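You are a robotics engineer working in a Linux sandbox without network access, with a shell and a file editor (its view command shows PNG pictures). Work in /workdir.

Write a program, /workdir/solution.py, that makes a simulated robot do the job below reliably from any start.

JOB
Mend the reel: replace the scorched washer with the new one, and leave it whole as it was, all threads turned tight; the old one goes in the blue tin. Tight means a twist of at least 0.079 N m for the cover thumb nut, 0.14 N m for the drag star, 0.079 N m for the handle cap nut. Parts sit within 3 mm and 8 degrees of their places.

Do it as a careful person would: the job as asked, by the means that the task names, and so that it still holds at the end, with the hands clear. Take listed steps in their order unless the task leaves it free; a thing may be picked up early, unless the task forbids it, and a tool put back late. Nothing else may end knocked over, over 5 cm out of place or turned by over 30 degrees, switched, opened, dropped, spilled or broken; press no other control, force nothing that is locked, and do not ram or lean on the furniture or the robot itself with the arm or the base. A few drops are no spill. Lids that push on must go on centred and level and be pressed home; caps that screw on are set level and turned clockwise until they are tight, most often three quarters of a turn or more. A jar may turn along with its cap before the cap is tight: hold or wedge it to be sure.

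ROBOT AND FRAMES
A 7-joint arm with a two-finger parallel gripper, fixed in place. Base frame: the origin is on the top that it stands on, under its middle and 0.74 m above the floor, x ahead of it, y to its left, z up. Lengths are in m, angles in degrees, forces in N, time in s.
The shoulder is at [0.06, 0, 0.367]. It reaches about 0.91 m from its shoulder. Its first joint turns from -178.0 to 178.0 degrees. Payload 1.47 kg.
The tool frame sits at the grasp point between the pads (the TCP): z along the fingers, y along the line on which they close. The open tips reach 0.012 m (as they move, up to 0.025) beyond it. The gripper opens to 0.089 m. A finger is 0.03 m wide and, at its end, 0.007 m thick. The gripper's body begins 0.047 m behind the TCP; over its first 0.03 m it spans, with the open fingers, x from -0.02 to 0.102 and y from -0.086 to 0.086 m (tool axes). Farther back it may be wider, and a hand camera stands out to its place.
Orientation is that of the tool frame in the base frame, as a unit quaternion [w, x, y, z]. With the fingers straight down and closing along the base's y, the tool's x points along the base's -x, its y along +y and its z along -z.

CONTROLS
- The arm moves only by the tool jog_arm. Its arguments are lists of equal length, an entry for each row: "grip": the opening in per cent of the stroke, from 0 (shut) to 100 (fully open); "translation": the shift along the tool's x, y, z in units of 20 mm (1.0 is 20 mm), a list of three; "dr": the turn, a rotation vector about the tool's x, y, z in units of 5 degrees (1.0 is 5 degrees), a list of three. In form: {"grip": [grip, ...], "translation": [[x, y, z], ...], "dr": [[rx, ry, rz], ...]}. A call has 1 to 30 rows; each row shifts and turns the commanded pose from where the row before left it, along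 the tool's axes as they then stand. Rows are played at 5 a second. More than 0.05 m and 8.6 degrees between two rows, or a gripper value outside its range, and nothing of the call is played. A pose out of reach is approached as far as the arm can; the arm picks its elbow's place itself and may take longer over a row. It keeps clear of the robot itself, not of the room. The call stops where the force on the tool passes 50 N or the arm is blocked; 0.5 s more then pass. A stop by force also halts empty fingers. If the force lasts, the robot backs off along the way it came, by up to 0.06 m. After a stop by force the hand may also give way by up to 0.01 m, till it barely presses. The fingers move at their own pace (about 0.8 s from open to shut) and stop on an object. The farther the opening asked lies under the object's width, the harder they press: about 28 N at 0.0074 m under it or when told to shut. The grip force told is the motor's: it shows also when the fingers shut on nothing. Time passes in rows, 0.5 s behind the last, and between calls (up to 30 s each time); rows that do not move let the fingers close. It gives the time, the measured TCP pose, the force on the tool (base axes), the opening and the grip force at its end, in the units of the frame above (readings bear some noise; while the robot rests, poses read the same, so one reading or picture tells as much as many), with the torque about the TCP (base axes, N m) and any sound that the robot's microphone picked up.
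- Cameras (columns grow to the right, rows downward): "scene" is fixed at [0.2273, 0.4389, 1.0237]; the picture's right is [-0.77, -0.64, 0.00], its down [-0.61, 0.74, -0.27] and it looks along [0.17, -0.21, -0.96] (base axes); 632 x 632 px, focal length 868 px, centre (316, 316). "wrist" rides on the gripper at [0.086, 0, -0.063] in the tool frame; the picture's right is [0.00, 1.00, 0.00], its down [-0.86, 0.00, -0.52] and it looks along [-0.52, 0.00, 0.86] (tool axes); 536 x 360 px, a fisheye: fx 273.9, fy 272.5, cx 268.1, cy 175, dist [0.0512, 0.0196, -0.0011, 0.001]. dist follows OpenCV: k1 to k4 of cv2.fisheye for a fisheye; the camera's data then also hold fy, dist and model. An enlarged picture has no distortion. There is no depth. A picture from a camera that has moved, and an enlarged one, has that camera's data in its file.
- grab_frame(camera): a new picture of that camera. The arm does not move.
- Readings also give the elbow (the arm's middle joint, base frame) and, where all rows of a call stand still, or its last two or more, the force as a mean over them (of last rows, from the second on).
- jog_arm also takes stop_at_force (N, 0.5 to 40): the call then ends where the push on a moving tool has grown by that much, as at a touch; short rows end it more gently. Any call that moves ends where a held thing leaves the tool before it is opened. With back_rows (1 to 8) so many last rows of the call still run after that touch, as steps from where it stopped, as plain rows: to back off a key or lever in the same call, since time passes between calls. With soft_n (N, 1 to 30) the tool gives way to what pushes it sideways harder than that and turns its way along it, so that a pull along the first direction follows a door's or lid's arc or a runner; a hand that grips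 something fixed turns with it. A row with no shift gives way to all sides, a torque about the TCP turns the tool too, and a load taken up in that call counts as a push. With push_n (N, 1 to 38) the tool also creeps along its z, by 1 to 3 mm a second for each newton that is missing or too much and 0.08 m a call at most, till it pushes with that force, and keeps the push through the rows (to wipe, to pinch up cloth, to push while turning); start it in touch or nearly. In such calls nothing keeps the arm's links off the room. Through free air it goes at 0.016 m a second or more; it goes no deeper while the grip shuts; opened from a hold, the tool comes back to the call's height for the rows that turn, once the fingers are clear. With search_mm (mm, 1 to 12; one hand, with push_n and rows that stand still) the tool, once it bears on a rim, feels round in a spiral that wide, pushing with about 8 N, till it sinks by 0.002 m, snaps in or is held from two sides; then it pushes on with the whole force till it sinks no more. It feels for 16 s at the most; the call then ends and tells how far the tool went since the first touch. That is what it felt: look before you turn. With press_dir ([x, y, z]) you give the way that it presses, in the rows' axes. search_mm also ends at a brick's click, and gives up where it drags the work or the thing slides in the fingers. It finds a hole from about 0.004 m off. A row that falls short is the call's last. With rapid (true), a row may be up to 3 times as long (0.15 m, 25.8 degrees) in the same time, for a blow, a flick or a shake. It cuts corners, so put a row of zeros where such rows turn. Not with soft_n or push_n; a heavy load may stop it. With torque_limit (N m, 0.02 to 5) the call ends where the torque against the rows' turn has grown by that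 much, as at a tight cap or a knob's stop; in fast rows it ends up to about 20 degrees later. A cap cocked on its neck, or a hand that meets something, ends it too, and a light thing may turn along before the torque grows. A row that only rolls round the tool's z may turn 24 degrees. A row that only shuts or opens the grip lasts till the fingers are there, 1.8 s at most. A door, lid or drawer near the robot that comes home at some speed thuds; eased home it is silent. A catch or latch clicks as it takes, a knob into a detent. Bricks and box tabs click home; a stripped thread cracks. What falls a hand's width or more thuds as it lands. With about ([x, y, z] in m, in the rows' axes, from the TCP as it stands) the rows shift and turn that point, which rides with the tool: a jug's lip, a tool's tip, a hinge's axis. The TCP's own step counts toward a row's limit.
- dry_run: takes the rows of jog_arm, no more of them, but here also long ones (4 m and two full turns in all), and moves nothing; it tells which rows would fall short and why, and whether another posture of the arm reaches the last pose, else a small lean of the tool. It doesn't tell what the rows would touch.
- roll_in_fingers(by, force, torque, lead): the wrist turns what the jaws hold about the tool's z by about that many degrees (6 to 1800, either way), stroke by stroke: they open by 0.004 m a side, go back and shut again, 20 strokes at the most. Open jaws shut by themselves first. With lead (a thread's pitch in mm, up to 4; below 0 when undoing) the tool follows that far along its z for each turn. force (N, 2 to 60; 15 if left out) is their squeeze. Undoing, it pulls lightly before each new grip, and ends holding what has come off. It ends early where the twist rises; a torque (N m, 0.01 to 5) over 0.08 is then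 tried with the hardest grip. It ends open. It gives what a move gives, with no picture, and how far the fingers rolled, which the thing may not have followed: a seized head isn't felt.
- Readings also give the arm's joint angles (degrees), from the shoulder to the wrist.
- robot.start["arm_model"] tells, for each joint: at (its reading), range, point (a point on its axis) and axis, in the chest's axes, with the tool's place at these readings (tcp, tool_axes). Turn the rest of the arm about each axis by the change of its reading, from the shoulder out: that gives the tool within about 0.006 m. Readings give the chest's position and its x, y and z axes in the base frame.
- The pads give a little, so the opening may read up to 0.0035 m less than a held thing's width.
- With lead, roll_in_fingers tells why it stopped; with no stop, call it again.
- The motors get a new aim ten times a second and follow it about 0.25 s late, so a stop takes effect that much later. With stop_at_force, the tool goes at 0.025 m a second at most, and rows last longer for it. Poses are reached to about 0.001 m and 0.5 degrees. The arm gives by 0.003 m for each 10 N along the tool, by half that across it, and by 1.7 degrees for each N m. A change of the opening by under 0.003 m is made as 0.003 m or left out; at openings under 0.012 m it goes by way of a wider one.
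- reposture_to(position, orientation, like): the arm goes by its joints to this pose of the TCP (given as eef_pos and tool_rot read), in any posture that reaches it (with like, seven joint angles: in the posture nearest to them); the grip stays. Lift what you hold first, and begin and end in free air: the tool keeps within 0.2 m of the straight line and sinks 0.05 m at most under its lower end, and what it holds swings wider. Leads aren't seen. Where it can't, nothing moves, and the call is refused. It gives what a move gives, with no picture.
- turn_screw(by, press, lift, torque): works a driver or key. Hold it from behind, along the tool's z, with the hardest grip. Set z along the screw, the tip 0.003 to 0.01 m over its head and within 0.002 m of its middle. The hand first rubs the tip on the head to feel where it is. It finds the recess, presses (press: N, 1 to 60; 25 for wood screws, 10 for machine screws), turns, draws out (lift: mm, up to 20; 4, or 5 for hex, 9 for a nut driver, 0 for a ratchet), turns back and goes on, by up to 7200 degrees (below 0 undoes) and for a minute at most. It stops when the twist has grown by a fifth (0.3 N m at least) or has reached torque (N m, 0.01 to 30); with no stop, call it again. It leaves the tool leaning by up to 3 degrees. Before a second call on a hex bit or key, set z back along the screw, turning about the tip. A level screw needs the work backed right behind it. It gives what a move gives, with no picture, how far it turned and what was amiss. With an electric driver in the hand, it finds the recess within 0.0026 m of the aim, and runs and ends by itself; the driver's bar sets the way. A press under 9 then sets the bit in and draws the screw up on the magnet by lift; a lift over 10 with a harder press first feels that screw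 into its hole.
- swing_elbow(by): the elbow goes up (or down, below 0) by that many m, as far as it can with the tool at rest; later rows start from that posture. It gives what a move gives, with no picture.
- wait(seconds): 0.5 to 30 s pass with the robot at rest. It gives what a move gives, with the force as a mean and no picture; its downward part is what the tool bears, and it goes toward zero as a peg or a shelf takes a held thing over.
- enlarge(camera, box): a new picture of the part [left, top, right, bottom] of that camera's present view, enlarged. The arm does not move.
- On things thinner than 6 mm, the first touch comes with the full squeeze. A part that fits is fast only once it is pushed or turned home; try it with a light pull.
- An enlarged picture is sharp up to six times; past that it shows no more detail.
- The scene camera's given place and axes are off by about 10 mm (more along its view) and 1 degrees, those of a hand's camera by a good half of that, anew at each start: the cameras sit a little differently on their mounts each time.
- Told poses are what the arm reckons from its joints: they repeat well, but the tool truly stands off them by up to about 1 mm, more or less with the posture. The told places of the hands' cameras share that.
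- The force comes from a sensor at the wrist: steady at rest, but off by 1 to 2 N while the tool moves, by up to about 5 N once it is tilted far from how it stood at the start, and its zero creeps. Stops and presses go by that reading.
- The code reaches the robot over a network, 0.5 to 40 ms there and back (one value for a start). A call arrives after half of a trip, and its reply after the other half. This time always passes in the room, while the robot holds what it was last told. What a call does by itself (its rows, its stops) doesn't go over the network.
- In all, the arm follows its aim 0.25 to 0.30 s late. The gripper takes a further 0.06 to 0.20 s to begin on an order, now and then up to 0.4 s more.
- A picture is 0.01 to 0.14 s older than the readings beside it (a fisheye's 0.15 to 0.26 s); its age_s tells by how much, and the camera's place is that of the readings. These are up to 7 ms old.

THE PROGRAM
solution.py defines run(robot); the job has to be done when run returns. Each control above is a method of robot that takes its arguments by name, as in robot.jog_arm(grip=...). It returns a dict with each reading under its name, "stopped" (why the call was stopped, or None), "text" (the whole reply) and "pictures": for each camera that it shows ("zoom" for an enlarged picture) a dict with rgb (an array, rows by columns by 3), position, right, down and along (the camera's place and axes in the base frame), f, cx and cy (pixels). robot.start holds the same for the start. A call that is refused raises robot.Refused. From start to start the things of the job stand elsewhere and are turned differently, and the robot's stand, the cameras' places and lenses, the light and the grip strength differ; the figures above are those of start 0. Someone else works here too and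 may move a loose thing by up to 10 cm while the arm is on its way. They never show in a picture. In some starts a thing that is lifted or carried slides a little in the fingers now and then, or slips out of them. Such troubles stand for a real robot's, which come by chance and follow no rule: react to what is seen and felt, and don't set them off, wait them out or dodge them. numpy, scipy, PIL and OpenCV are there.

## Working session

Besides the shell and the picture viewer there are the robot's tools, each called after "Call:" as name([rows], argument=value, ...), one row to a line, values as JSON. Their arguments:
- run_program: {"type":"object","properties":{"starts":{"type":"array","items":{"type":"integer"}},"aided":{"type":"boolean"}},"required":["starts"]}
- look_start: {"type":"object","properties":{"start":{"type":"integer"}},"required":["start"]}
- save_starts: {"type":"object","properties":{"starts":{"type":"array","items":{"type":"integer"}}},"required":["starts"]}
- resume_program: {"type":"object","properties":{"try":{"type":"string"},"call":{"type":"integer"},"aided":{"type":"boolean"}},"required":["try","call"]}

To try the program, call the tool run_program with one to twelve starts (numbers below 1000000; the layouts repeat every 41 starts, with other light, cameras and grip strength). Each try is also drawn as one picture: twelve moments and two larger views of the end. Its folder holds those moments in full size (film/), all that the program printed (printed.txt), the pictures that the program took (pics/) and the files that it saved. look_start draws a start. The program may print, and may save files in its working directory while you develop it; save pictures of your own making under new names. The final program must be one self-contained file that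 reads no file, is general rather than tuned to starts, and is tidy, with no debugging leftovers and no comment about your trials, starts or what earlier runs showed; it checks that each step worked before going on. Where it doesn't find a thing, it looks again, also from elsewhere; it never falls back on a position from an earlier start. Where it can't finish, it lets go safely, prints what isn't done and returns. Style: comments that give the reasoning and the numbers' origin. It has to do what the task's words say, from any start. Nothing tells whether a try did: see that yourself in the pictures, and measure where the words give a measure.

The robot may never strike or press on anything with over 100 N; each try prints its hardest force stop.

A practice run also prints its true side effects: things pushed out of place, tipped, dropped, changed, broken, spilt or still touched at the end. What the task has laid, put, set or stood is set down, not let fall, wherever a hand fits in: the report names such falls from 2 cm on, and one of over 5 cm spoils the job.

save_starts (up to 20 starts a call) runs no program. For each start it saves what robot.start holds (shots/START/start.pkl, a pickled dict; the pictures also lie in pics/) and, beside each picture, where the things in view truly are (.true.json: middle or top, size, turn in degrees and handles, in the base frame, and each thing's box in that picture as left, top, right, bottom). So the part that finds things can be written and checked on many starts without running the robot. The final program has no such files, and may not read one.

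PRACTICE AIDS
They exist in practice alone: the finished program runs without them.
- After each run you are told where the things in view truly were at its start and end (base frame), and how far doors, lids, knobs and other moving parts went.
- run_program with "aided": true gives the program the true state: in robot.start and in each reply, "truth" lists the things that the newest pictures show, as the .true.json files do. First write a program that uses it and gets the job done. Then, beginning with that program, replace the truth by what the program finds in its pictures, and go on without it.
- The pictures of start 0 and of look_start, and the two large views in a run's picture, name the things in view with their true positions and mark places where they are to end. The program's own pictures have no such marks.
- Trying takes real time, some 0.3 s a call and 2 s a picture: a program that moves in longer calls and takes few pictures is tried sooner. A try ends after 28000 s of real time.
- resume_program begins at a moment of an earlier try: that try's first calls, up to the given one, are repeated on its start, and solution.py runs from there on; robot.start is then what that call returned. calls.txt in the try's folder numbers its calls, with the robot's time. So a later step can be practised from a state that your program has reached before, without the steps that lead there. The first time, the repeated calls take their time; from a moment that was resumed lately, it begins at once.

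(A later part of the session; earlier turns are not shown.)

```bash
cd /workdir && cat dev/parts/40_job* dev/parts/50_find*
```

```text
# ----------------------------------------------------------------------------------------------
# The job
# ----------------------------------------------------------------------------------------------

SURVEY = 0.38        # TCP height for looking round, well over the leaflet (0.265)
PITCHES = (-70, 56)  # beyond these the wrist or the camera would be well below the finger tips
LOOSE = 0.062        # no loose thing reaches higher; the tallest is the handle, 42 mm on the board


class Trouble(Exception):
    """A step did not work."""


class Hopeless(Exception):
    """A step is not worth another try."""


class Job:
    def __init__(self, robot):
        self.robot, self.arm = robot, Arm(robot)
        self.lens = robot.start["pictures"]["wrist"]
        pos, rot = self.arm.measured()
        self.lens_at = rot.T @ (np.array(self.lens["position"]) - pos)
        self.lens_axes = View(self.lens).told @ rot
        self.mount = np.zeros(6)
        self.reel = self.board = None
        self.held = self.hold = None     # the part in the fingers, and its pose from the TCP
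        self.blocked = []                # blocks on places that turned out not to be free
        self.in_vain = []                # the hand's attitudes at which a fallen part was not got hold of
        self.leaflet = 0.13              # how far to the reel's left the leaflet's foot is, at least

        # The twists are 1.7 times those asked for, as the wrist's reading wavers by 0.03 N m.
        self.cap = Part("handle cap nut", NUT, NUT_BODY, mm(27, 0, 144), SHAFT, 15.6, 22, 3, tight=0.135)
        self.handle = Part("handle", HANDLE, HANDLE_BODY, mm(27, 0, 138), SHAFT, 15, 23, 1, period=360)
        self.star = Part("drag star", STAR, STAR_BODY, mm(27, 0, 124), SHAFT, 50, 64, 3, period=60, tight=0.24)
        self.sleeve = Part("sleeve", SLEEVE, SLEEVE_BODY, mm(27, 0, 100), SHAFT, 13.5, 22, 11)
        self.nuts = [Part("cover thumb nut", NUT, NUT_BODY, stud - mm(0, 0, 9.1), stud, 15.6, 24, 2.5, tight=0.135)
                     for stud in STUDS]
        self.cover = Part("cover", COVER + cover_holes(), COVER_BODY, mm(0, 0, 84), SHAFT, 22, 30, 25, period=360)
        self.old = Part("scorched washer", WASHER, WASHER_BODY, mm(27, 0, 94), SHAFT, 35.8, 42, 1)
        self.new = Part("new washer", WASHER, WASHER_BODY, mm(27, 0, 94), SHAFT, 35.8, 44, 1)
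        self.tin = Thing("tin", TIN, Shape().block(box(-51, 51, 41), 0, 22), period=180)
        self.peg = Thing("peg", Shape(), Shape().block(disc(12), 0, 12).block(disc(5), 12, 30))
        self.stack = [self.cover, *self.nuts, self.sleeve, self.star, self.handle, self.cap]
        self.mounted = [self.old, *self.stack]
        self.things = [self.tin, self.peg, self.new, self.old, *self.stack]

    @property
    def facing(self):
        """The hand's usual yaw: the camera away from the knob, the fingers across the handle."""
        return self.reel[3] + 180

    # -- getting about -------------------------------------------------------------------------

    def must(self, stopped):
        """Makes sure that a move was played to its end and that what was held still is."""
        part, width = self.held, self.arm.width
        if part and ("left the tool" in (stopped or "") or width < (0.003 if part.astray else part.span - 0.005)):
            part.pose = within(np.r_[self.arm.measured()[0], self.arm.yaw], self.hold)
            part.astray, self.held = True, None
            if part in self.mounted:
                self.mounted.remove(part)
            dropped(self, part)
            # The jaws may have closed on the post instead, and would lift the reel by it.
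            self.arm.move(opening=part.wide)
            raise Trouble(f"the {part.name} slipped out of the fingers")
        if stopped:
            raise Trouble(f"the arm was stopped: {stopped}")

    def feel(self, goals, **options):
        """A move that may end at a touch or a twist; True if it did."""
        stopped = self.arm.follow(goals, **options)
        touched = bool(stopped) and "asked" in stopped
        self.must(None if touched else stopped)
        return touched

    def feel_to(self, z, force, step=0.001):
        return self.feel([(np.r_[self.arm.pos[:2], z], self.arm.yaw, self.arm.opening)], step=step, stop_at_force=force)

    def reel_blocks(self):
        shapes = [CLEATS.at(self.board), BARE_REEL.at(self.reel)]
        shapes += [Shape().block(disc(28), 0, 10).at(within(self.reel, part.on_post)) if part is self.star
                   else part.bulk.at(within(self.reel, part.on_post)) for part in self.mounted if part is not self.held]
        return [corners for shape in shapes for corners in shape.blocks]

    def loose_blocks(self, without):
        return [corners for thing in self.things if thing.pose is not None and thing is not without
                for corners in thing.bulk.at(thing.pose).blocks]

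    def obstacles(self, without=None):
        return self.reel_blocks() + self.loose_blocks(without)

    def finger_blocks(self):
        pos, rot = self.arm.measured()
        return [corners * [1, -1, -1] @ rot.T + pos for corners in hand_blocks(self.arm.width, self.arm.width)[:4]]

    def terrain(self, margin, without=None, more=()):
        leaflet = LEAFLET.at(within(self.board, np.array([0, self.leaflet, 0, 0])))
        return Terrain([*self.obstacles(without), *PLANK.at(self.board).blocks, *leaflet.blocks, *more], margin)

    def clear_height(self, spots, turns, opening):
        """The TCP height at which the hand and its load are clear at all these spots.

        turns are the hand's yaw, pitch and roll there, opening is what the fingers go to on the way."""
        blocks = hand_blocks(*sorted([self.arm.width, self.arm.width if self.held else opening]))
        cloud = skin(blocks + (self.held.bulk.at(self.hold).blocks if self.held else []))
        terrain, heights = self.terrain(0.012), []
        for spot, turn in zip(spots, turns):
            turned = cloud @ attitude(np.r_[spot, turn]).T
            heights += [terrain.lowest(spot[None], turned)[0], LOOSE - turned[:, 2].min()]
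        # A part may slide down in the fingers by about 5 mm.
        return max(heights) + (0.007 if self.held else 0.004)

    def tilt_to(self, tilt):
        """Tilts the hand where it is, having risen as far as that needs."""
        arm = self.arm
        turns = np.linspace([arm.yaw, *arm.tilt], [arm.yaw, *tilt], 12)
        above = np.r_[arm.pos[:2], max(arm.pos[2], self.clear_height([arm.pos] * 12, turns, arm.opening))]
        self.must(arm.move(above, step=0.015))
        arm.tilt = tuple(tilt)
        self.must(arm.move(above))

    def travel(self, pos, yaw, opening=None):
        """Up, across and down; no higher than needed, so that a part that slips doesn't fall far."""
        arm, pos = self.arm, np.array(pos[:3])
        opening = arm.opening if opening is None else opening
        needed = self.clear_height(np.linspace(arm.pos, pos, 60), np.linspace(arm.yaw, yaw, 60), opening)
        goals = []
        # The arm lags by a quarter of a second: two more rows at each corner keep it from being cut.
        if arm.pos[2] < needed - 0.001:
            goals += [(np.r_[arm.pos[:2], max(needed, pos[2]) if self.held else needed], arm.yaw, arm.opening)] * 3
        if pos[2] < needed - 0.001:
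            goals += [(np.r_[pos[:2], needed], yaw, opening)] * 3
        self.must(arm.follow(goals + [(pos, yaw, opening)], step=0.03))

    def rise(self, height):
        """Straight up. If the arm is folded too tightly for that, the hand leans further out."""
        arm = self.arm
        for arm.near in (NEAR, NEAR + 0.04, NEAR + 0.08):
            if arm.pos[2] > height - 0.002 or not arm.move(np.r_[arm.pos[:2], height], step=0.015):
                break
        arm.near = NEAR

    def hover(self, spot):
        """Brings the camera high over a spot, and the arm into its plain posture."""
        # Going by the joints, the hand may sink by 0.05 m.
        self.rise(0.3)
        if self.arm.pos[2] < 0.24:
            raise Trouble("the hand can't rise")
        yaw = bearing_of(spot)
        pos = np.r_[PIVOT, SURVEY] + about_z(yaw)[:, 0] * np.clip(radius_of(spot), 0.3, 0.55)
        self.must(self.arm.reposture(pos, yaw))

    # -- looking ---------------------------------------------------------------------------------

    def settle(self):
        """The wrist camera's pictures are a quarter of a second old, so the arm has to be at rest."""
        time.sleep(0.5)

    def frame(self):
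        self.settle()
        return View(self.arm.call("grab_frame", camera="wrist")["pictures"]["wrist"], self.mount)

    def zoom(self, point, radius):
        """An enlarged wrist picture of what lies within radius of the point."""
        self.settle()
        pos, rot = self.arm.measured()
        right, down, along = self.lens_axes @ rot.T
        whole = View({**self.lens, "position": pos + rot @ self.lens_at, "right": right, "down": down,
                      "along": along}, self.mount)
        # Enlarging by more than six shows nothing new: 45 px to either side of 536.
        half = int(np.clip(radius / whole.grain(point[:3]), 45, whole.size[1] // 2 - 1))
        x, y = np.clip(whole.pixels(point[:3]), half, whole.size - half).astype(int).tolist()
        reply = self.arm.call("enlarge", camera="wrist", box=[x - half, y - half, x + half, y + half])
        return View(reply["pictures"]["zoom"], self.mount)

    def look(self, point, radius, height, slant=None, turn=0):
        """Takes the camera to that height over the point, or higher if the hand needs the room.

        It looks at that slant from the plumb line, or as nearly plumb as its field allows."""
        if self.arm.crooked:
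            self.hover(self.reel)
        yaw = self.facing + turn
        rot = fingers_down(yaw)
        for height in np.arange(height, 0.45, 0.01):
            # The picture ends about 5 degrees beyond the plumb line.
            angle = slant or max(np.degrees(np.arctan(radius / height)) - 3, 7)
            eye = point[:3] + [0, 0, height] + rot[:, 0] * height * np.tan(np.radians(angle))
            pos = eye - rot @ (self.lens_at + self.lens_axes.T @ self.mount[:3])
            pos[:2] = PIVOT + (pos[:2] - PIVOT) * np.clip(radius_of(pos), NEAR, FAR - 0.04) / radius_of(pos)
            if pos[2] >= self.clear_height(pos[None], [yaw], self.arm.width):
                break
        self.travel(pos, yaw)
        return self.zoom(point, radius)

    # -- finding the reel ------------------------------------------------------------------------

    @staticmethod
    def reel_guesses(view):
        """Dark discs as large as the cover, each with its best fit of the whole reel, best first."""
        rim, outline, guesses = Shape().edge(disc(53.85), 104, 96), whole_reel_outline(), []
        # The camera may be 12 mm nearer or farther than told, which changes the sizes seen.
        for z in (-0.012, 0, 0.012):
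            for _, pose in search(view, rim, np.r_[PIVOT, z, 0], 0.7, 0.003, keep=6):
                rings = np.array([Shape().edge(disc(radius), 104).at(pose).points for radius in (35, 45, 70)])
                inner, middle, outer = view.colours(rings).mean(2)
                if np.median([inner, middle]) < 0.75 * np.percentile(outer, 70):
                    guesses += search(view, outline, pose, 0.006, 0.002, range(0, 360, 8))
        return sorted(guesses, key=lambda guess: -guess[0])

    def find_reel(self):
        """Tries the likeliest places from above, then all round, till a close fit bears one out."""
        pictures = self.robot.start["pictures"].values()
        guesses = sorted((g for picture in pictures for g in self.reel_guesses(View(picture))), key=lambda g: -g[0])
        spots = []
        for score, pose in guesses:
            if score > 0.4 and all(np.linalg.norm(pose[:2] - spot) > 0.15 for spot in spots):
                spots.append(pose[:2])
        spots += [PIVOT + 0.5 * about_z(yaw)[:2, 0] for yaw in (-90, -45, 0, 45, 90)]
        for spot in spots:
            self.hover(spot)
            for score, pose in self.reel_guesses(self.frame())[:1]:
                note(f"guess {score:.2f} {pose}")
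                yaw = self.arm.yaw - 180 + wrap(pose[3] + 180 - self.arm.yaw)
                if score > 0.45 and self.calibrate(np.r_[pose[:2], 0, yaw]):
                    return
        raise Trouble("the reel was not found")

    def calibrate(self, guess):
        """Finds the reel and the wrist camera's mounting error together, from several sides."""
        self.reel, self.board, self.mount = guess, guess, np.zeros(6)
        shape, views, poses = self.reel_shape(), [], []
        for turn, slant in ((0, 18), (0, 38), (-45, 22), (80, 34), (140, 18)):
            view = self.look(within(guess, mm(10, 0, 110)), 0.088, 0.21, slant, turn)
            # Each view by itself first: it sees the reel displaced by the camera's own error.
            around = poses[0] if poses else guess
            tries = [(around + [0, 0, z, 0], range(-12, 13, 3)) for z in np.arange(-0.02, 0.021, 0.005)] \
                if not poses else [(around, (-2, 0, 2))]
            _, pose = max((search(view, shape, p, 0.04, 0.001, turns)[0] for p, turns in tries), key=lambda r: r[0])
            pose, fit = refine([view], shape, pose, (0, 1, 2, 3), 0.002)
            note(f"calib view {fit:.2f} {relative(guess, pose) * [1e3, 1e3, 1e3, 1]}")
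            if fit < 0.3:
                return False
            views.append(view)
            poses.append(pose)

        def misses(unknown, seen):
            put, out = shape.at(np.r_[unknown[6:8], 0, unknown[8]]), []
            for view, (index, across, pixels, clear) in zip(views, seen):
                view.remount(unknown[:6])
                out.append(((view.pixels(put.points[index]) - pixels) * across).sum(1) * clear)
            return np.concatenate(out)

        unknown = np.r_[self.mount, poses[0][:2], poses[0][3]]
        for width in (0.0006, 0.0005, 0.0004):
            seen = []
            for view, pose in zip(views, poses):
                index, across, found, clear = trace(view, shape.at(pose), width)
                pixels = view.pixels(found)
                seen.append((index, unit(view.pixels(found + across * 1e-4) - pixels), pixels, clear))
            for loss in ("linear", "soft_l1"):
                unknown = least_squares(misses, unknown, args=(seen,), loss=loss, f_scale=0.5,
                                        x_scale=[0.001] * 8 + [0.1]).x
            error = np.median(np.abs(misses(unknown, seen)))
            poses = [np.r_[unknown[6:8], 0, unknown[8]]] * len(views)
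        note(f"mount {unknown[:3] * 1e3} {np.degrees(unknown[3:6])} reel {poses[0]} error {error:.2f}")
        if error > 0.8:
            return False
        self.mount, self.reel, self.board = unknown[:6], poses[0], poses[0]
        return True
    def reel_shape(self, without=None):
        """What can be seen of the reel as it now is. The star's turn and what lies deep are left out."""
        shape = Shape() if self.cover in self.mounted else Shape() + OPEN_FRAME
        for part in self.mounted:
            if part is self.star and part is not without:
                shape.block(disc(28, 27), 126, 134 + 1000 * part.rise)
            elif part is not self.sleeve and part is not without:
                shape += part.shape.at(part.on_post)
        for post in (SHAFT, *STUDS):
            shape += TIP.at(post)
        return shape.block(disc(4, 27), 94, 138).block(disc(2.5, 27), 138, 151)

    def see_reel(self):
        """The reel sits loose in its cleats: it shifts by a few mm and turns while it is worked on."""
        shape = self.reel_shape()
        for turn in (0, 60, -45):
            view = self.look(within(self.reel, mm(5, 0, 110)), 0.07, 0.19, turn=turn)
            _, pose = search(view, shape, self.reel, 0.008, 0.0005, np.arange(-21, 21.1, 1.5))[0]
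            pose, fit = refine([view], shape, pose)
            note(f"reel {fit:.2f} {relative(self.reel, pose) * [1e3, 1e3, 1e3, 1]}")
            if fit > 0.35:
                self.reel = pose
                return True
        return False

    # -- finding the parts -----------------------------------------------------------------------

    @staticmethod
    def extent(shape, pose):
        """The middle of a shape's edges, and how far they reach from there."""
        points = shape.at(pose).points
        middle = (points.min(0) + points.max(0)) / 2
        return middle, np.linalg.norm(points - middle, axis=1).max()

    @staticmethod
    def turns(period, step):
        """The turns at which to try a shape whose own is known to 12 degrees; a star's never is."""
        return (0,) if not period else np.arange(-30, 30, step) if period == 60 else np.arange(-12, 12.1, step)

    def pinpoint(self, shape, pose, period=0, reach=0.003, others=()):
        """A close look from straight above, where an error in height hardly counts.

        Returns the pose, whether the shape is there at all, and the view."""
        middle, radius = self.extent(shape, pose)
        radius += reach + 0.003
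        view = self.look(middle, radius, max(0.125, 3 * radius))
        others = [*others, *self.finger_blocks()]
        score, found = search(view, shape, pose, reach, max(0.00015, radius / 150), self.turns(period, 1.5), others)[0]
        found, fit = refine([view], shape, found, (0, 1, 3) if period else (0, 1), 0.0006, others)
        note(f"  pinpoint {score:.2f} {fit:.2f} {relative(pose, found) * [1e3, 1e3, 1e3, 1]}")
        # Chance edges, such as wood grain and shadows, reach about a half by each measure.
        return found, score + fit > 1.07, view

    def on_reel(self, part):
        """Where a part sits on its post, or None: its height from the side, the rest from above."""
        if not self.see_reel():
            return None
        seat, length = within(self.reel, part.seat), part.post[2] - part.seat[2]
        others = self.reel_shape(part).at(self.reel).blocks
        middle, radius = self.extent(part.shape, seat)
        side = self.look(middle + [0, 0, length / 2], radius + 0.3 * length + 0.005, max(0.14, 2.5 * radius), 35)
        score, pose = max((search(side, part.shape, seat + [0, 0, rise, 0], 0.001, max(0.00025, radius / 80),
                                  self.turns(part.period, 3), others)[0] for rise in np.arange(0, length, 0.002)),
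                          key=lambda found: found[0])
        pose, _, above = self.pinpoint(part.shape, pose, part.period, others=others)
        pose, fit = refine([above, side], part.shape, pose, (0, 1, 2, 3) if part.period else (0, 1, 2), 0.0008, others)
        note(f"  on reel {score:.2f} {fit:.2f} {relative(seat, pose) * [1e3, 1e3, 1e3, 1]}")
        if score < 0.35 or fit < 0.45 or np.linalg.norm(pose[:2] - seat[:2]) > 0.003:
            return None
        part.rise = max(0.0, pose[2] - seat[2])
        return pose

    def ground(self, pose):
        """The height of what a thing stands on there: the board, or else the table."""
        return BOARD if on_board(relative(self.board, pose), -0.003) else 0.0

    def seek(self, thing, spots, reach, heights):
        """Searches round each of the spots, from several sides, for a thing that stands at one of the heights."""
        _, radius = self.extent(thing.shape, spots[0])
        turns, cell = np.arange(0, thing.period or 1, 4), max(0.0006, radius / 40)
        for spot, (turn, slant) in product(spots, ((0, 25), (75, 22), (-60, 22), (0, 42))):
            view = self.look(np.r_[spot[:2], BOARD], reach + radius, 0.3, slant, turn)
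            view.ignore(self.obstacles(thing))
            found = [guess for z in heights
                     for guess in search(view, thing.shape, np.r_[spot[:2], z, spot[3]], reach, cell, turns, keep=3)
                     if z in (PEG, self.ground(guess[1]))]
            for score, pose in sorted(found, key=lambda guess: -guess[0])[:3]:
                note(f"seek {thing.name} {score:.2f} {relative(self.board, pose)}")
                if score > 0.35 and radius_of(pose) < FAR + 0.03:
                    pose, there, _ = self.pinpoint(thing.shape, pose, thing.period, 0.006)
                    if there:
                        return pose
        raise Trouble(f"the {thing.name} was not found")

    def locate(self, thing):
        """Looks where a thing was left, then round about: it may have been moved by 0.1 m."""
        if thing is self.tin or not thing.astray:
            pose, there, _ = self.pinpoint(thing.shape, thing.pose, thing.period, 0.006)
            if there:
                thing.pose = pose
                return
        if thing is self.tin:
            thing.pose = self.seek(thing, [thing.pose], 0.13, (BOARD, 0))
        else:
            self.recover(thing)

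    def survey_board(self):
        """Finds the tin and the new washer, beginning with the board's end under the reel's knob."""
        def spots(*places):
            return [within(self.board, mm(x, y, 0)) for x, y in places]

        if self.tin.pose is None:
            self.tin.pose = self.seek(self.tin, spots((220, -90), (300, 0), (-150, -40)), 0.17, (BOARD, 0))
        self.new.pose = self.seek(self.new, spots((170, -80), (260, 0), (-100, -60)), 0.13, (PEG, BOARD))
        self.peg.pose = self.new.pose * [1, 1, 0, 1] + [0, 0, BOARD, 0]
```

```bash
cd /workdir && cat dev/parts/60_hold*
```

```text
    # -- holding ---------------------------------------------------------------------------------

    def grip_point(self, part, pose, yaw):
        # The cap nut is held 4 mm towards the camera, so that the fingers miss the counterweight.
        pos = pose[:3] - about_z(yaw)[:, 0] * (0.004 if part is self.cap else 0)
        return pos + [0, 0, part.tips + tip_reach(part.span)]

    def between_fingers(self, thing, pose):
        """Looks from where the hand is. Returns how far the thing is from pose, in the hand's axes."""
        middle, radius = self.extent(thing.shape, pose)
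        view = self.zoom(middle, radius + 0.008)
        hand, fingers = np.r_[self.arm.measured()[0], self.arm.yaw], Shape()
        half, tip = 500 * self.arm.width, -1000 * tip_reach(self.arm.width)
        for side in (-1, 1):
            fingers.block([(x, side * y) for x in (-15, 15) for y in (half, half + 12)], tip, 40)
        others = fingers.at(hand).blocks
        _, found = search(view, thing.shape, pose, 0.006, 0.0003, range(-6, 7, 2) if thing.period else (0,), others)[0]
        free = (0, 1, 3) if thing.period else (0, 1)
        found, fit = refine([view], thing.shape, found, free, 0.0006, others)
        tilted, _ = refine([view], thing.shape, np.r_[found, 0, 0], (*free, 2, 4), 0.0006, others)
        off = np.r_[about_z(-hand[3]) @ (found - pose)[:3], wrap(found[3] - pose[3]), tilted[4]]
        note(f"  between {fit:.2f} {off * [1e3, 1e3, 1e3, 1, 1]} | {about_z(-hand[3]) @ (tilted[:3] - pose[:3]) * 1e3}")
        return off if fit > 0.3 else np.full(5, np.inf)

    def grasp(self, part, pose, yaw):
        arm, pos = self.arm, self.grip_point(part, pose, yaw)
        # Of the handle, only the counterweight (22 mm) comes near the fingers.
        above = pos[2] - part.tips + 0.006 + (0.022 if part is self.handle else part.shape.points[:, 2].max())
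        self.travel(np.r_[pos[:2], above], yaw, part.wide)
        part.astray = part not in self.mounted
        if part.astray and np.hypot(*self.between_fingers(part, pose)[:2]) > 0.003:
            raise Trouble(f"the {part.name} is no longer where it was")
        # The force reading wavers while the arm moves, so only a second stop counts.
        if all(self.feel_to(pos[2], 3, 0.003) and arm.pos[2] > pos[2] + 0.0015 for _ in range(2)):
            raise Trouble(f"the fingers met something beside the {part.name}")
        self.must(arm.move(opening=0))
        show(self, "grasp")
        if abs(arm.width - part.span) > 0.0025:
            arm.move(opening=part.wide)
            raise Trouble(f"the fingers did not close on the {part.name}")
        # The jaws centre it sideways, and square it if it isn't round.
        self.held, part.pose, part.astray = part, None, False
        self.hold = relative(np.r_[arm.measured()[0], yaw], pose) * [1, 0, 1, 1]
        if part is not self.cover:
            self.hold[3] = 180 * round(self.hold[3] / 180) if part is self.handle else 180

    def release(self):
        part, self.held = self.held, None
        self.must(self.arm.move(opening=self.arm.width + 0.009 if part.astray else part.wide))
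        self.must(self.arm.move(dz=0.02, step=0.005))

    def tcp_for(self, pose, yaw):
        """Where the TCP has to be for the held part's foot to be at pose."""
        pos = pose[:3] - about_z(yaw) @ self.hold[:3]
        return pose[:3] - self.arm.axes(pos, yaw) @ (self.hold[:3] * [1, -1, -1])

    def foot(self):
        return self.arm.measured()[0][2] + self.hold[2]

    def pick_up(self, part, usual):
        """Takes a loose part, with the hand as near the usual yaw as the things round it allow."""
        self.locate(part)
        step = {self.star: 60, self.handle: 180}.get(part, 15)
        first = usual + (wrap(part.pose[3] - usual, step) if part.period else 0)
        # Any nearer to the robot the hand would lean, and take the part askew.
        yaws = [yaw for yaw in first + np.arange(-360, 361, step)
                if abs(yaw - self.facing) <= 150 and radius_of(part.pose) > NEAR - 0.01]
        hand = hand_skin(part.span, part.wide)
        for margin in (0.008, 0.004):
            terrain = self.terrain(margin, part)
            for yaw in sorted(yaws, key=lambda yaw: abs(yaw - usual)):
                pos = self.grip_point(part, part.pose, yaw)
                if terrain.lowest(pos[None], hand @ about_z(yaw).T)[0] < pos[2] and self.arm.reaches(pos, yaw):
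                    self.grasp(part, part.pose, yaw)
                    return
        self.recover(part, cramped=True)
        raise Trouble(f"the {part.name} had to be moved to make room for the fingers")

    # -- laying down -----------------------------------------------------------------------------

    def free_place(self, part, hold, turn, opening, margin, kept=(), later=None):
        """Where the TCP has to be for a part to rest on the board, with room for it and for the hand.

        turn is the hand's yaw and pitch; later is a pitch at which it must be able to come back.
        Returns None if there is no such place in easy reach."""
        rot = attitude(np.r_[0, 0, 0, turn])
        load = skin(part.bulk.at(hold).blocks) @ rot.T
        cloud = np.r_[hand_skin(part.span, opening) @ rot.T, load]
        middle, height = (load.min(0) + load.max(0))[:2] / 2, BOARD - cloud[:, 2].min()
        if later:
            hand = hand_skin(part.span, opening) + [0, 0, tip_reach(part.span)]
            hand = hand @ attitude([0, 0, 0, turn[0], later]).T
            cloud = np.r_[cloud, hand + [*middle, cloud[:, 2].min() - hand[:, 2].min()]]
        outline = (load[ConvexHull(load[:, :2]).vertices, :2] - middle) @ about_z(self.board[3])[:2, :2]
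        grid = np.array(list(product(np.arange(*BOARD_X, 0.006), np.arange(*BOARD_Y, 0.006))))
        grid = grid[on_board(grid[:, None] + outline, 0.011 + margin).all(1)]
        spots = grid @ about_z(self.board[3])[:2, :2].T + self.board[:2]
        spots = spots[(radius_of(spots) > NEAR + 0.005) & (radius_of(spots) < FAR - 0.03)]
        spots = spots[self.terrain(margin, more=[*self.blocked, *kept]).lowest(spots - middle, cloud) < height + 0.0002]
        if not len(spots):
            return None
        # Best are near places, reached without crossing the reel, from which a shift by 0.1 m
        # doesn't take a part out of reach.
        way, reach = spots - within(self.reel, part.post)[:2], radius_of(spots)
        cost = np.linalg.norm(way, axis=1) - unit(way) @ (about_z(self.reel[3]) @ part.post[:3])[:2] \
            + np.abs(reach - np.clip(reach, NEAR + 0.02, FAR - 0.1))
        return np.r_[spots[np.argmin(cost)] - middle, height]

    def kept_free(self):
        """Blocks on the room that is kept free: round the cleats, round the new washer, and for the cover."""
        kept = Shape().block(disc(90), 0, 34).at(self.board).blocks
        kept += [] if self.new.pose is None else Shape().block(disc(36), -12, -2).at(self.new.pose).blocks
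        if self.cover in self.mounted:
            place = self.free_place(self.cover, mm(0, 0, -50), [self.facing], self.cover.wide, 0.009, kept)
            kept += [] if place is None else Shape().block(disc(58), 0, 10).at(np.r_[place[:2], BOARD, 0]).blocks
        return kept

    def set_down(self, pose, yaw):
        """Lowers the held part till it bears, and lets go; False if it met something too early."""
        pos = self.tcp_for(pose, yaw)
        self.travel(pos + [0, 0, 0.04], yaw)
        self.feel_to(pos[2] + 0.008, 3, 0.005)
        for _ in range(4):
            self.feel_to(pos[2] - 0.004, 2)
            show(self, f"set {(self.foot() - pose[2]) * 1e3:.1f}")
            if self.foot() < pose[2] + 0.002:
                break
        # A part that has slid in the fingers hangs lower, but by less than the 12 mm that they hold.
        if self.foot() > pose[2] + 0.012:
            return False
        self.held.pose = pose
        self.release()
        return True

    def lay_down(self):
        """Lays the held part on the board, turned as it sits on the reel if the wrist can do that."""
        part = self.held
        usual = self.facing + np.clip(wrap(180 - self.hold[3]), -120, 120) if part.period == 360 else self.arm.yaw
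        kept = self.kept_free()
        for yaw, kept in [(usual, kept)] * 2 + [(usual, []), (self.facing, []), (self.facing + 90, [])]:
            place = self.free_place(part, self.hold, [yaw], part.wide, 0.009, kept)
            if place is not None:
                pose = np.r_[within(np.r_[place, yaw], self.hold)[:2], BOARD, yaw + self.hold[3]]
                note(f"place {part.name} {relative(self.board, pose)}")
                if self.set_down(pose, yaw):
                    return
                self.blocked += Shape().block(disc(40), 0, 40).at(pose).blocks
        raise Trouble(f"the {part.name} could not be laid down")

    # -- threads ---------------------------------------------------------------------------------

    def sweep(self, part):
        """The yaws between which the hand works a thread, and the angle from flat to flat.

        The camera stays off the leaflet's side; at the cap nut the fingers stay off the counterweight."""
        low, high = (-36, 36) if part is self.cap else (-60, 120)
        return self.facing + low, self.facing + high, 60 if part is self.star else 36

    def arc(self, axis, end, opening, lead=0.0, pace=23.0):
        """Goals that turn the hand about an upright axis, rising by lead for each turn to the left."""
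        start, z = self.arm.yaw, self.arm.pos[2]
        yaws = np.linspace(start, end, max(1, int(np.ceil(abs(end - start) / pace))) + 1)[1:]
        return [(np.r_[self.tcp_for(axis, yaw)[:2], z + lead * (yaw - start) / 360], yaw, opening) for yaw in yaws]

    def regrip(self, axis, yaw):
        part, back = self.held, self.arc(axis, yaw, self.held.wide)
        stopped = self.arm.follow([(self.arm.pos, self.arm.yaw, part.wide), *back, (back[-1][0], yaw, 0)])
        self.must(stopped)

    def comes_free(self, slack):
        """Pulls lightly, a mm at a time: the reel would tilt at about 4 N."""
        arm, start = self.arm, self.arm.pos.copy()
        for rise in (0.001, 0.002, 0.003, 0.004, 0.005):
            self.must(arm.follow([(start + [0, 0, rise], arm.yaw, arm.opening)] * 3))
            note(f"  pull {rise} {slack - arm.force[2]:.1f}")
            if slack - arm.force[2] > 2.0:
                self.must(arm.move(start))
                return False
        return True

    def unscrew(self, part, pose):
        """Turns the part left, stroke by stroke, till it is off its thread and hangs in the fingers."""
        arm = self.arm
        start, end, _ = self.sweep(part)
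        for _ in range(int(12 * 360 / (end - start))):
            if self.held:
                self.regrip(pose, start + shift)
            else:
                shift = wrap(pose[3] - start, part.period) if part.period else 0
                self.settle()
                slack = arm.force
                self.grasp(part, pose, start + shift)
                if part.rise > THREAD - 1.5 * PITCH and self.comes_free(slack[2]):
                    return
            # Once it is loose it turns freely; if it binds, more than 0.1 N m would take the reel along.
            loose = part.rise > 3 * PITCH
            binds = self.feel(self.arc(pose, end + shift, 0, PITCH, 23 if part.rise > 0.0004 else 12),
                              torque_limit=0.1 if loose else 0.6)
            part.rise += PITCH * (arm.yaw - start - shift) / 360
            show(self, f"undo {part.rise * 1e3:.1f} {binds}")
            if not binds and part.rise > THREAD - 0.6 * PITCH and self.comes_free(slack[2]):
                return
            # A tight thread turns the reel along at first, and the hand then drags it sideways.
            if binds or np.hypot(*(arm.force - slack)[:2]) > 4.5 and part.rise < THREAD - PITCH:
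                self.release()
                pose = self.seen_on_reel(part)
        raise Trouble(f"the {part.name} does not come off")

    def screw_on(self, part, seat):
        """Starts the thread, runs the part down and turns it tight."""
        arm = self.arm
        end, start, flat = self.sweep(part)
        slack = arm.force[2]
        # A nut may bear on the chamfer of its post, a mm too high; turned there, it would jam.
        entered = seat[2] + (0.0075 if part is self.star else 0.0058)
        self.feel_down(seat, entered)
        for _ in range(3):
            self.must(arm.move(dz=-0.001))
            turned = 0
            while turned < 140:
                if arm.yaw < start - 1:
                    self.regrip(seat, start)
                self.feel(self.arc(seat, end, 0, PITCH, 12), torque_limit=part.tight)
                turned += start - end
            show(self, "started")
            if not self.comes_free(slack):
                break
            self.must(arm.follow(self.arc(seat, start, 0)))
            self.feel_down(seat, entered)
        else:
            raise Trouble(f"the thread of the {part.name} does not take")
        self.mounted.append(part)
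        seated = False
        while turned < 9 * 360:
            self.regrip(seat, arm.yaw + flat * np.floor((start - arm.yaw + 1) / flat))
            before = arm.yaw
            # A stop comes a quarter of a second late, so the last turn before the seat is slow.
            goals = self.arc(seat, end, 0, PITCH, 3 if seated else 23 if turned < 4.9 * 360 else 6)[:30]
            # If the fingers slip before that twist, a quarter less is still over what is asked.
            stopped = self.feel(goals, torque_limit=part.tight * (1 if turned < 7 * 360 else 0.75))
            turned += before - arm.yaw
            show(self, f"do {turned / 360:.2f} {stopped}")
            # It is tight once the twist is met again at once, from a fresh grip.
            if seated and stopped and before - arm.yaw < 15:
                return
            seated = stopped
        raise Trouble(f"the {part.name} does not get tight")

    # -- taking apart ----------------------------------------------------------------------------

    def seen_on_reel(self, part):
        pose = self.on_reel(part)
        if pose is None:
            raise Trouble(f"the {part.name} is not on its post")
        return pose

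    def lift_off(self):
        """Draws the held part off its post; if it jams, it is left there."""
        part = self.held
        clear = max(part.post[2] + 0.007 - self.hold[2], self.arm.pos[2])
        jammed = all(self.feel_to(clear, 4, 0.003) for _ in range(4))
        show(self, f"lifted {jammed}")
        if part in self.mounted:
            self.mounted.remove(part)
        if jammed:
            self.mounted.append(part)
            self.must(self.arm.move(dz=-0.002))
            self.release()
            raise Trouble(f"the {part.name} jams on its post")

    def take_off(self, part):
        pose = self.seen_on_reel(part)
        if part.tight:
            self.unscrew(part, pose)
        else:
            self.grasp(part, pose, self.facing + (wrap(pose[3] + 180 - self.facing) if part.period else 0))
        self.lift_off()

    def remove(self, part):
        if part in self.mounted:
            self.take_off(part)
            self.lay_down()
        self.locate(part)

    def in_tin(self):
        """True if the old washer lies inside the tin, whose floor is 96 by 76 mm."""
        self.locate(self.tin)
        # So near the robot the camera can't get right over the tin, and has to look between the fingers.
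        self.must(self.arm.move(opening=Arm.STROKE))
        pose, there, _ = self.pinpoint(WASHER, self.tin.pose + [0, 0, TIN_FLOOR, 0], reach=0.032)
        if there and (np.abs(relative(self.tin.pose, pose)[:2]) < [0.034, 0.024]).all():
            self.old.pose = pose
            return True
        return False

    def place_in_tin(self):
        """Where on the tin's floor to lay the washer, and the hand's yaw for it.

        The middle is best. But the robot's base plate may be in the hand's way, and a tin that
        juts out over the board's edge must be loaded on the side that is borne."""
        straight = self.facing + wrap(self.tin.pose[3] - self.facing, 180)
        # The open fingers need 33 mm to either side, the washer 18 mm.
        options = [(straight, x, 0) for x in (0, -10, 10, -20, 20)]
        options += [(straight + turn, x, y) for turn in (90, -90) for x in (0, -10, 10) for y in (0, -12, 12)
                    if abs(straight + turn - self.facing) < 135]
        for margin, self.arm.near in ((0.01, NEAR), (0.01, NEAR + 0.06), (-1, NEAR), (-1, NEAR + 0.06)):
            for yaw, x, y in options:
                floor = within(self.tin.pose, mm(x, y, 1000 * TIN_FLOOR))
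                if on_board(relative(self.board, floor), margin) and self.arm.reaches(self.tcp_for(floor, yaw), yaw):
                    return floor, yaw
        raise Trouble("the tin is out of reach")

    def discard(self, part):
        if part not in self.mounted and self.in_tin():
            return
        self.locate(self.tin)
        if part in self.mounted:
            self.take_off(part)
        else:
            self.pick_up(part, self.facing)
        for _ in range(3):
            floor, yaw = self.place_in_tin()
            note(f"tin place {relative(self.tin.pose, floor)} {yaw - self.facing:.0f} {self.arm.near}")
            # The hand comes down short of the tin, so that nothing can fall in from high up.
            over = self.tcp_for(floor, yaw) + [0, 0, 0.045]
            short = over + 0.09 * unit((self.reel[:3] - over) * [1, 1, 0])
            self.travel(np.r_[short[:2], self.clear_height([short], [yaw], 0)], yaw)
            self.travel(over, yaw)
            if np.hypot(*self.between_fingers(self.tin, self.tin.pose)[:2]) < 0.004 and self.set_down(floor, yaw):
                break
            self.locate(self.tin)
        self.arm.near = NEAR
        if self.held or not self.in_tin():
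            raise Trouble(f"the {part.name} did not get into the tin")

    # -- putting together ------------------------------------------------------------------------

    def seat_of(self, part):
        """Where a part's foot has to go, from the reel as a whole and a close look at its post's tip."""
        if not self.see_reel():
            raise Trouble("the reel is not as it should be")
        post, seat = within(self.reel, part.post), within(self.reel, part.seat)
        tip, there, _ = self.pinpoint(TIP, post, reach=0.002)
        return seat + (tip - post) * (0.7 if there and np.linalg.norm(tip - post) < 0.0015 else 0)

    def held_offset(self):
        """How far the held part is seen to be from where the arm's readings put it, in the hand's axes.

        Those are off by up to 1 mm, differently at each yaw, and a nut finds its stud only from 0.7 mm."""
        off = self.between_fingers(self.held, within(np.r_[self.arm.measured()[0], self.arm.yaw], self.hold))
        if (np.abs(off) > [0.0028, 0.0028, 1, 3, 6]).any():
            raise Trouble(f"the {self.held.name} has slid in the fingers")
        return off[:4]

    def aim_at(self, seat, yaw, off):
        """The TCP's place and the yaw that put the held part, seen with that offset, on seat."""
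        yaw -= off[3] if self.held.period == 360 else 0
        return self.tcp_for(seat, yaw) - about_z(yaw) @ off[:3], yaw

    def feel_down(self, seat, depth):
        """Lowers the held part on its post till it bears below depth.

        Where it catches, it is first aimed anew by a look at it, then nudged about there, and
        then about the spot where it sank deepest."""
        arm, part = self.arm, self.held
        nudges = [(0.001 * np.cos(a), 0.001 * np.sin(a), 0) for a in np.radians([0, 180, 90, 270, 45, 225, 135, 315])]
        if part.period == 360:
            # A degree moves the cover's holes by 0.8 mm; the handle's square needs more.
            nudges[2:2] = [(0, 0, turn * (1 if part is self.cover else 2.5)) for turn in (1, -1, 2, -2)]
        left, stops = None, []
        for attempt in range(28):
            before = self.foot()
            self.feel_to(part.seat[2] - self.hold[2] - 0.003, 2.5 if part.tight else 4 if attempt else 3,
                         0.0005 if before < depth + 0.008 else 0.001)
            show(self, "down")
            if self.foot() < depth:
                return
            stops.append((self.foot(), *arm.pos[:2]))
            if before - self.foot() > 0.003 or not attempt:
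                left = None      # it may have been a false stop: first go on straight
                continue
            if left is None:
                yaw = seat[3] - self.hold[3] if part.period == 360 else arm.yaw
                aim, yaw = self.aim_at(seat, yaw, self.held_offset())
                yaw, left = arm.yaw + wrap(yaw - arm.yaw), [(0, 0, 0), *nudges]
            if not left:
                aim, left = np.array(min(stops)[1:]), list(nudges)
            x, y, turn = left.pop(0)
            self.must(arm.move(dz=0.0015))
            self.must(arm.move(np.r_[aim[:2] + [x, y], arm.pos[2]], yaw + turn))
        raise Trouble(f"the {part.name} catches on its post")

    def seated(self, part):
        """Within half the 3 mm and 8 degrees allowed; the star's height is seen less surely."""
        pose = self.on_reel(part)
        return pose is not None and part.rise < (0.0025 if part is self.star else 0.0015) \
            and (part.period != 360 or abs(wrap(pose[3] - self.reel[3])) < 4)

    def install(self, part):
        if part in self.mounted:
            if not part.tight and self.seated(part):
                return
            self.remove(part)
        seat = self.seat_of(part)
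        yaw = self.sweep(part)[1] if part.tight else self.facing
        self.pick_up(part, yaw)
        if part.period == 360:
            yaw += wrap(seat[3] - self.hold[3] - yaw)
            if abs(yaw - self.facing) > 45:
                raise Trouble(f"the {part.name} has to be laid down the right way round first")
        off = self.held_offset()
        self.must(self.arm.move(dz=0.012, step=0.004))
        self.travel(*self.aim_at(np.r_[seat[:2], part.post[2] + 0.003], yaw, off))
        show(self, "over")
        if part.tight:
            self.screw_on(part, seat)
        else:
            # The cover's lip may catch 2 mm early; let go there, it centres itself.
            self.feel_down(seat, seat[2] + (0.0028 if part is self.cover else 0.0015))
            self.mounted.append(part)
        part.rise = 0.0
        self.release()
        if not self.seated(part):
            raise Trouble(f"the {part.name} is not down on its seat")
```

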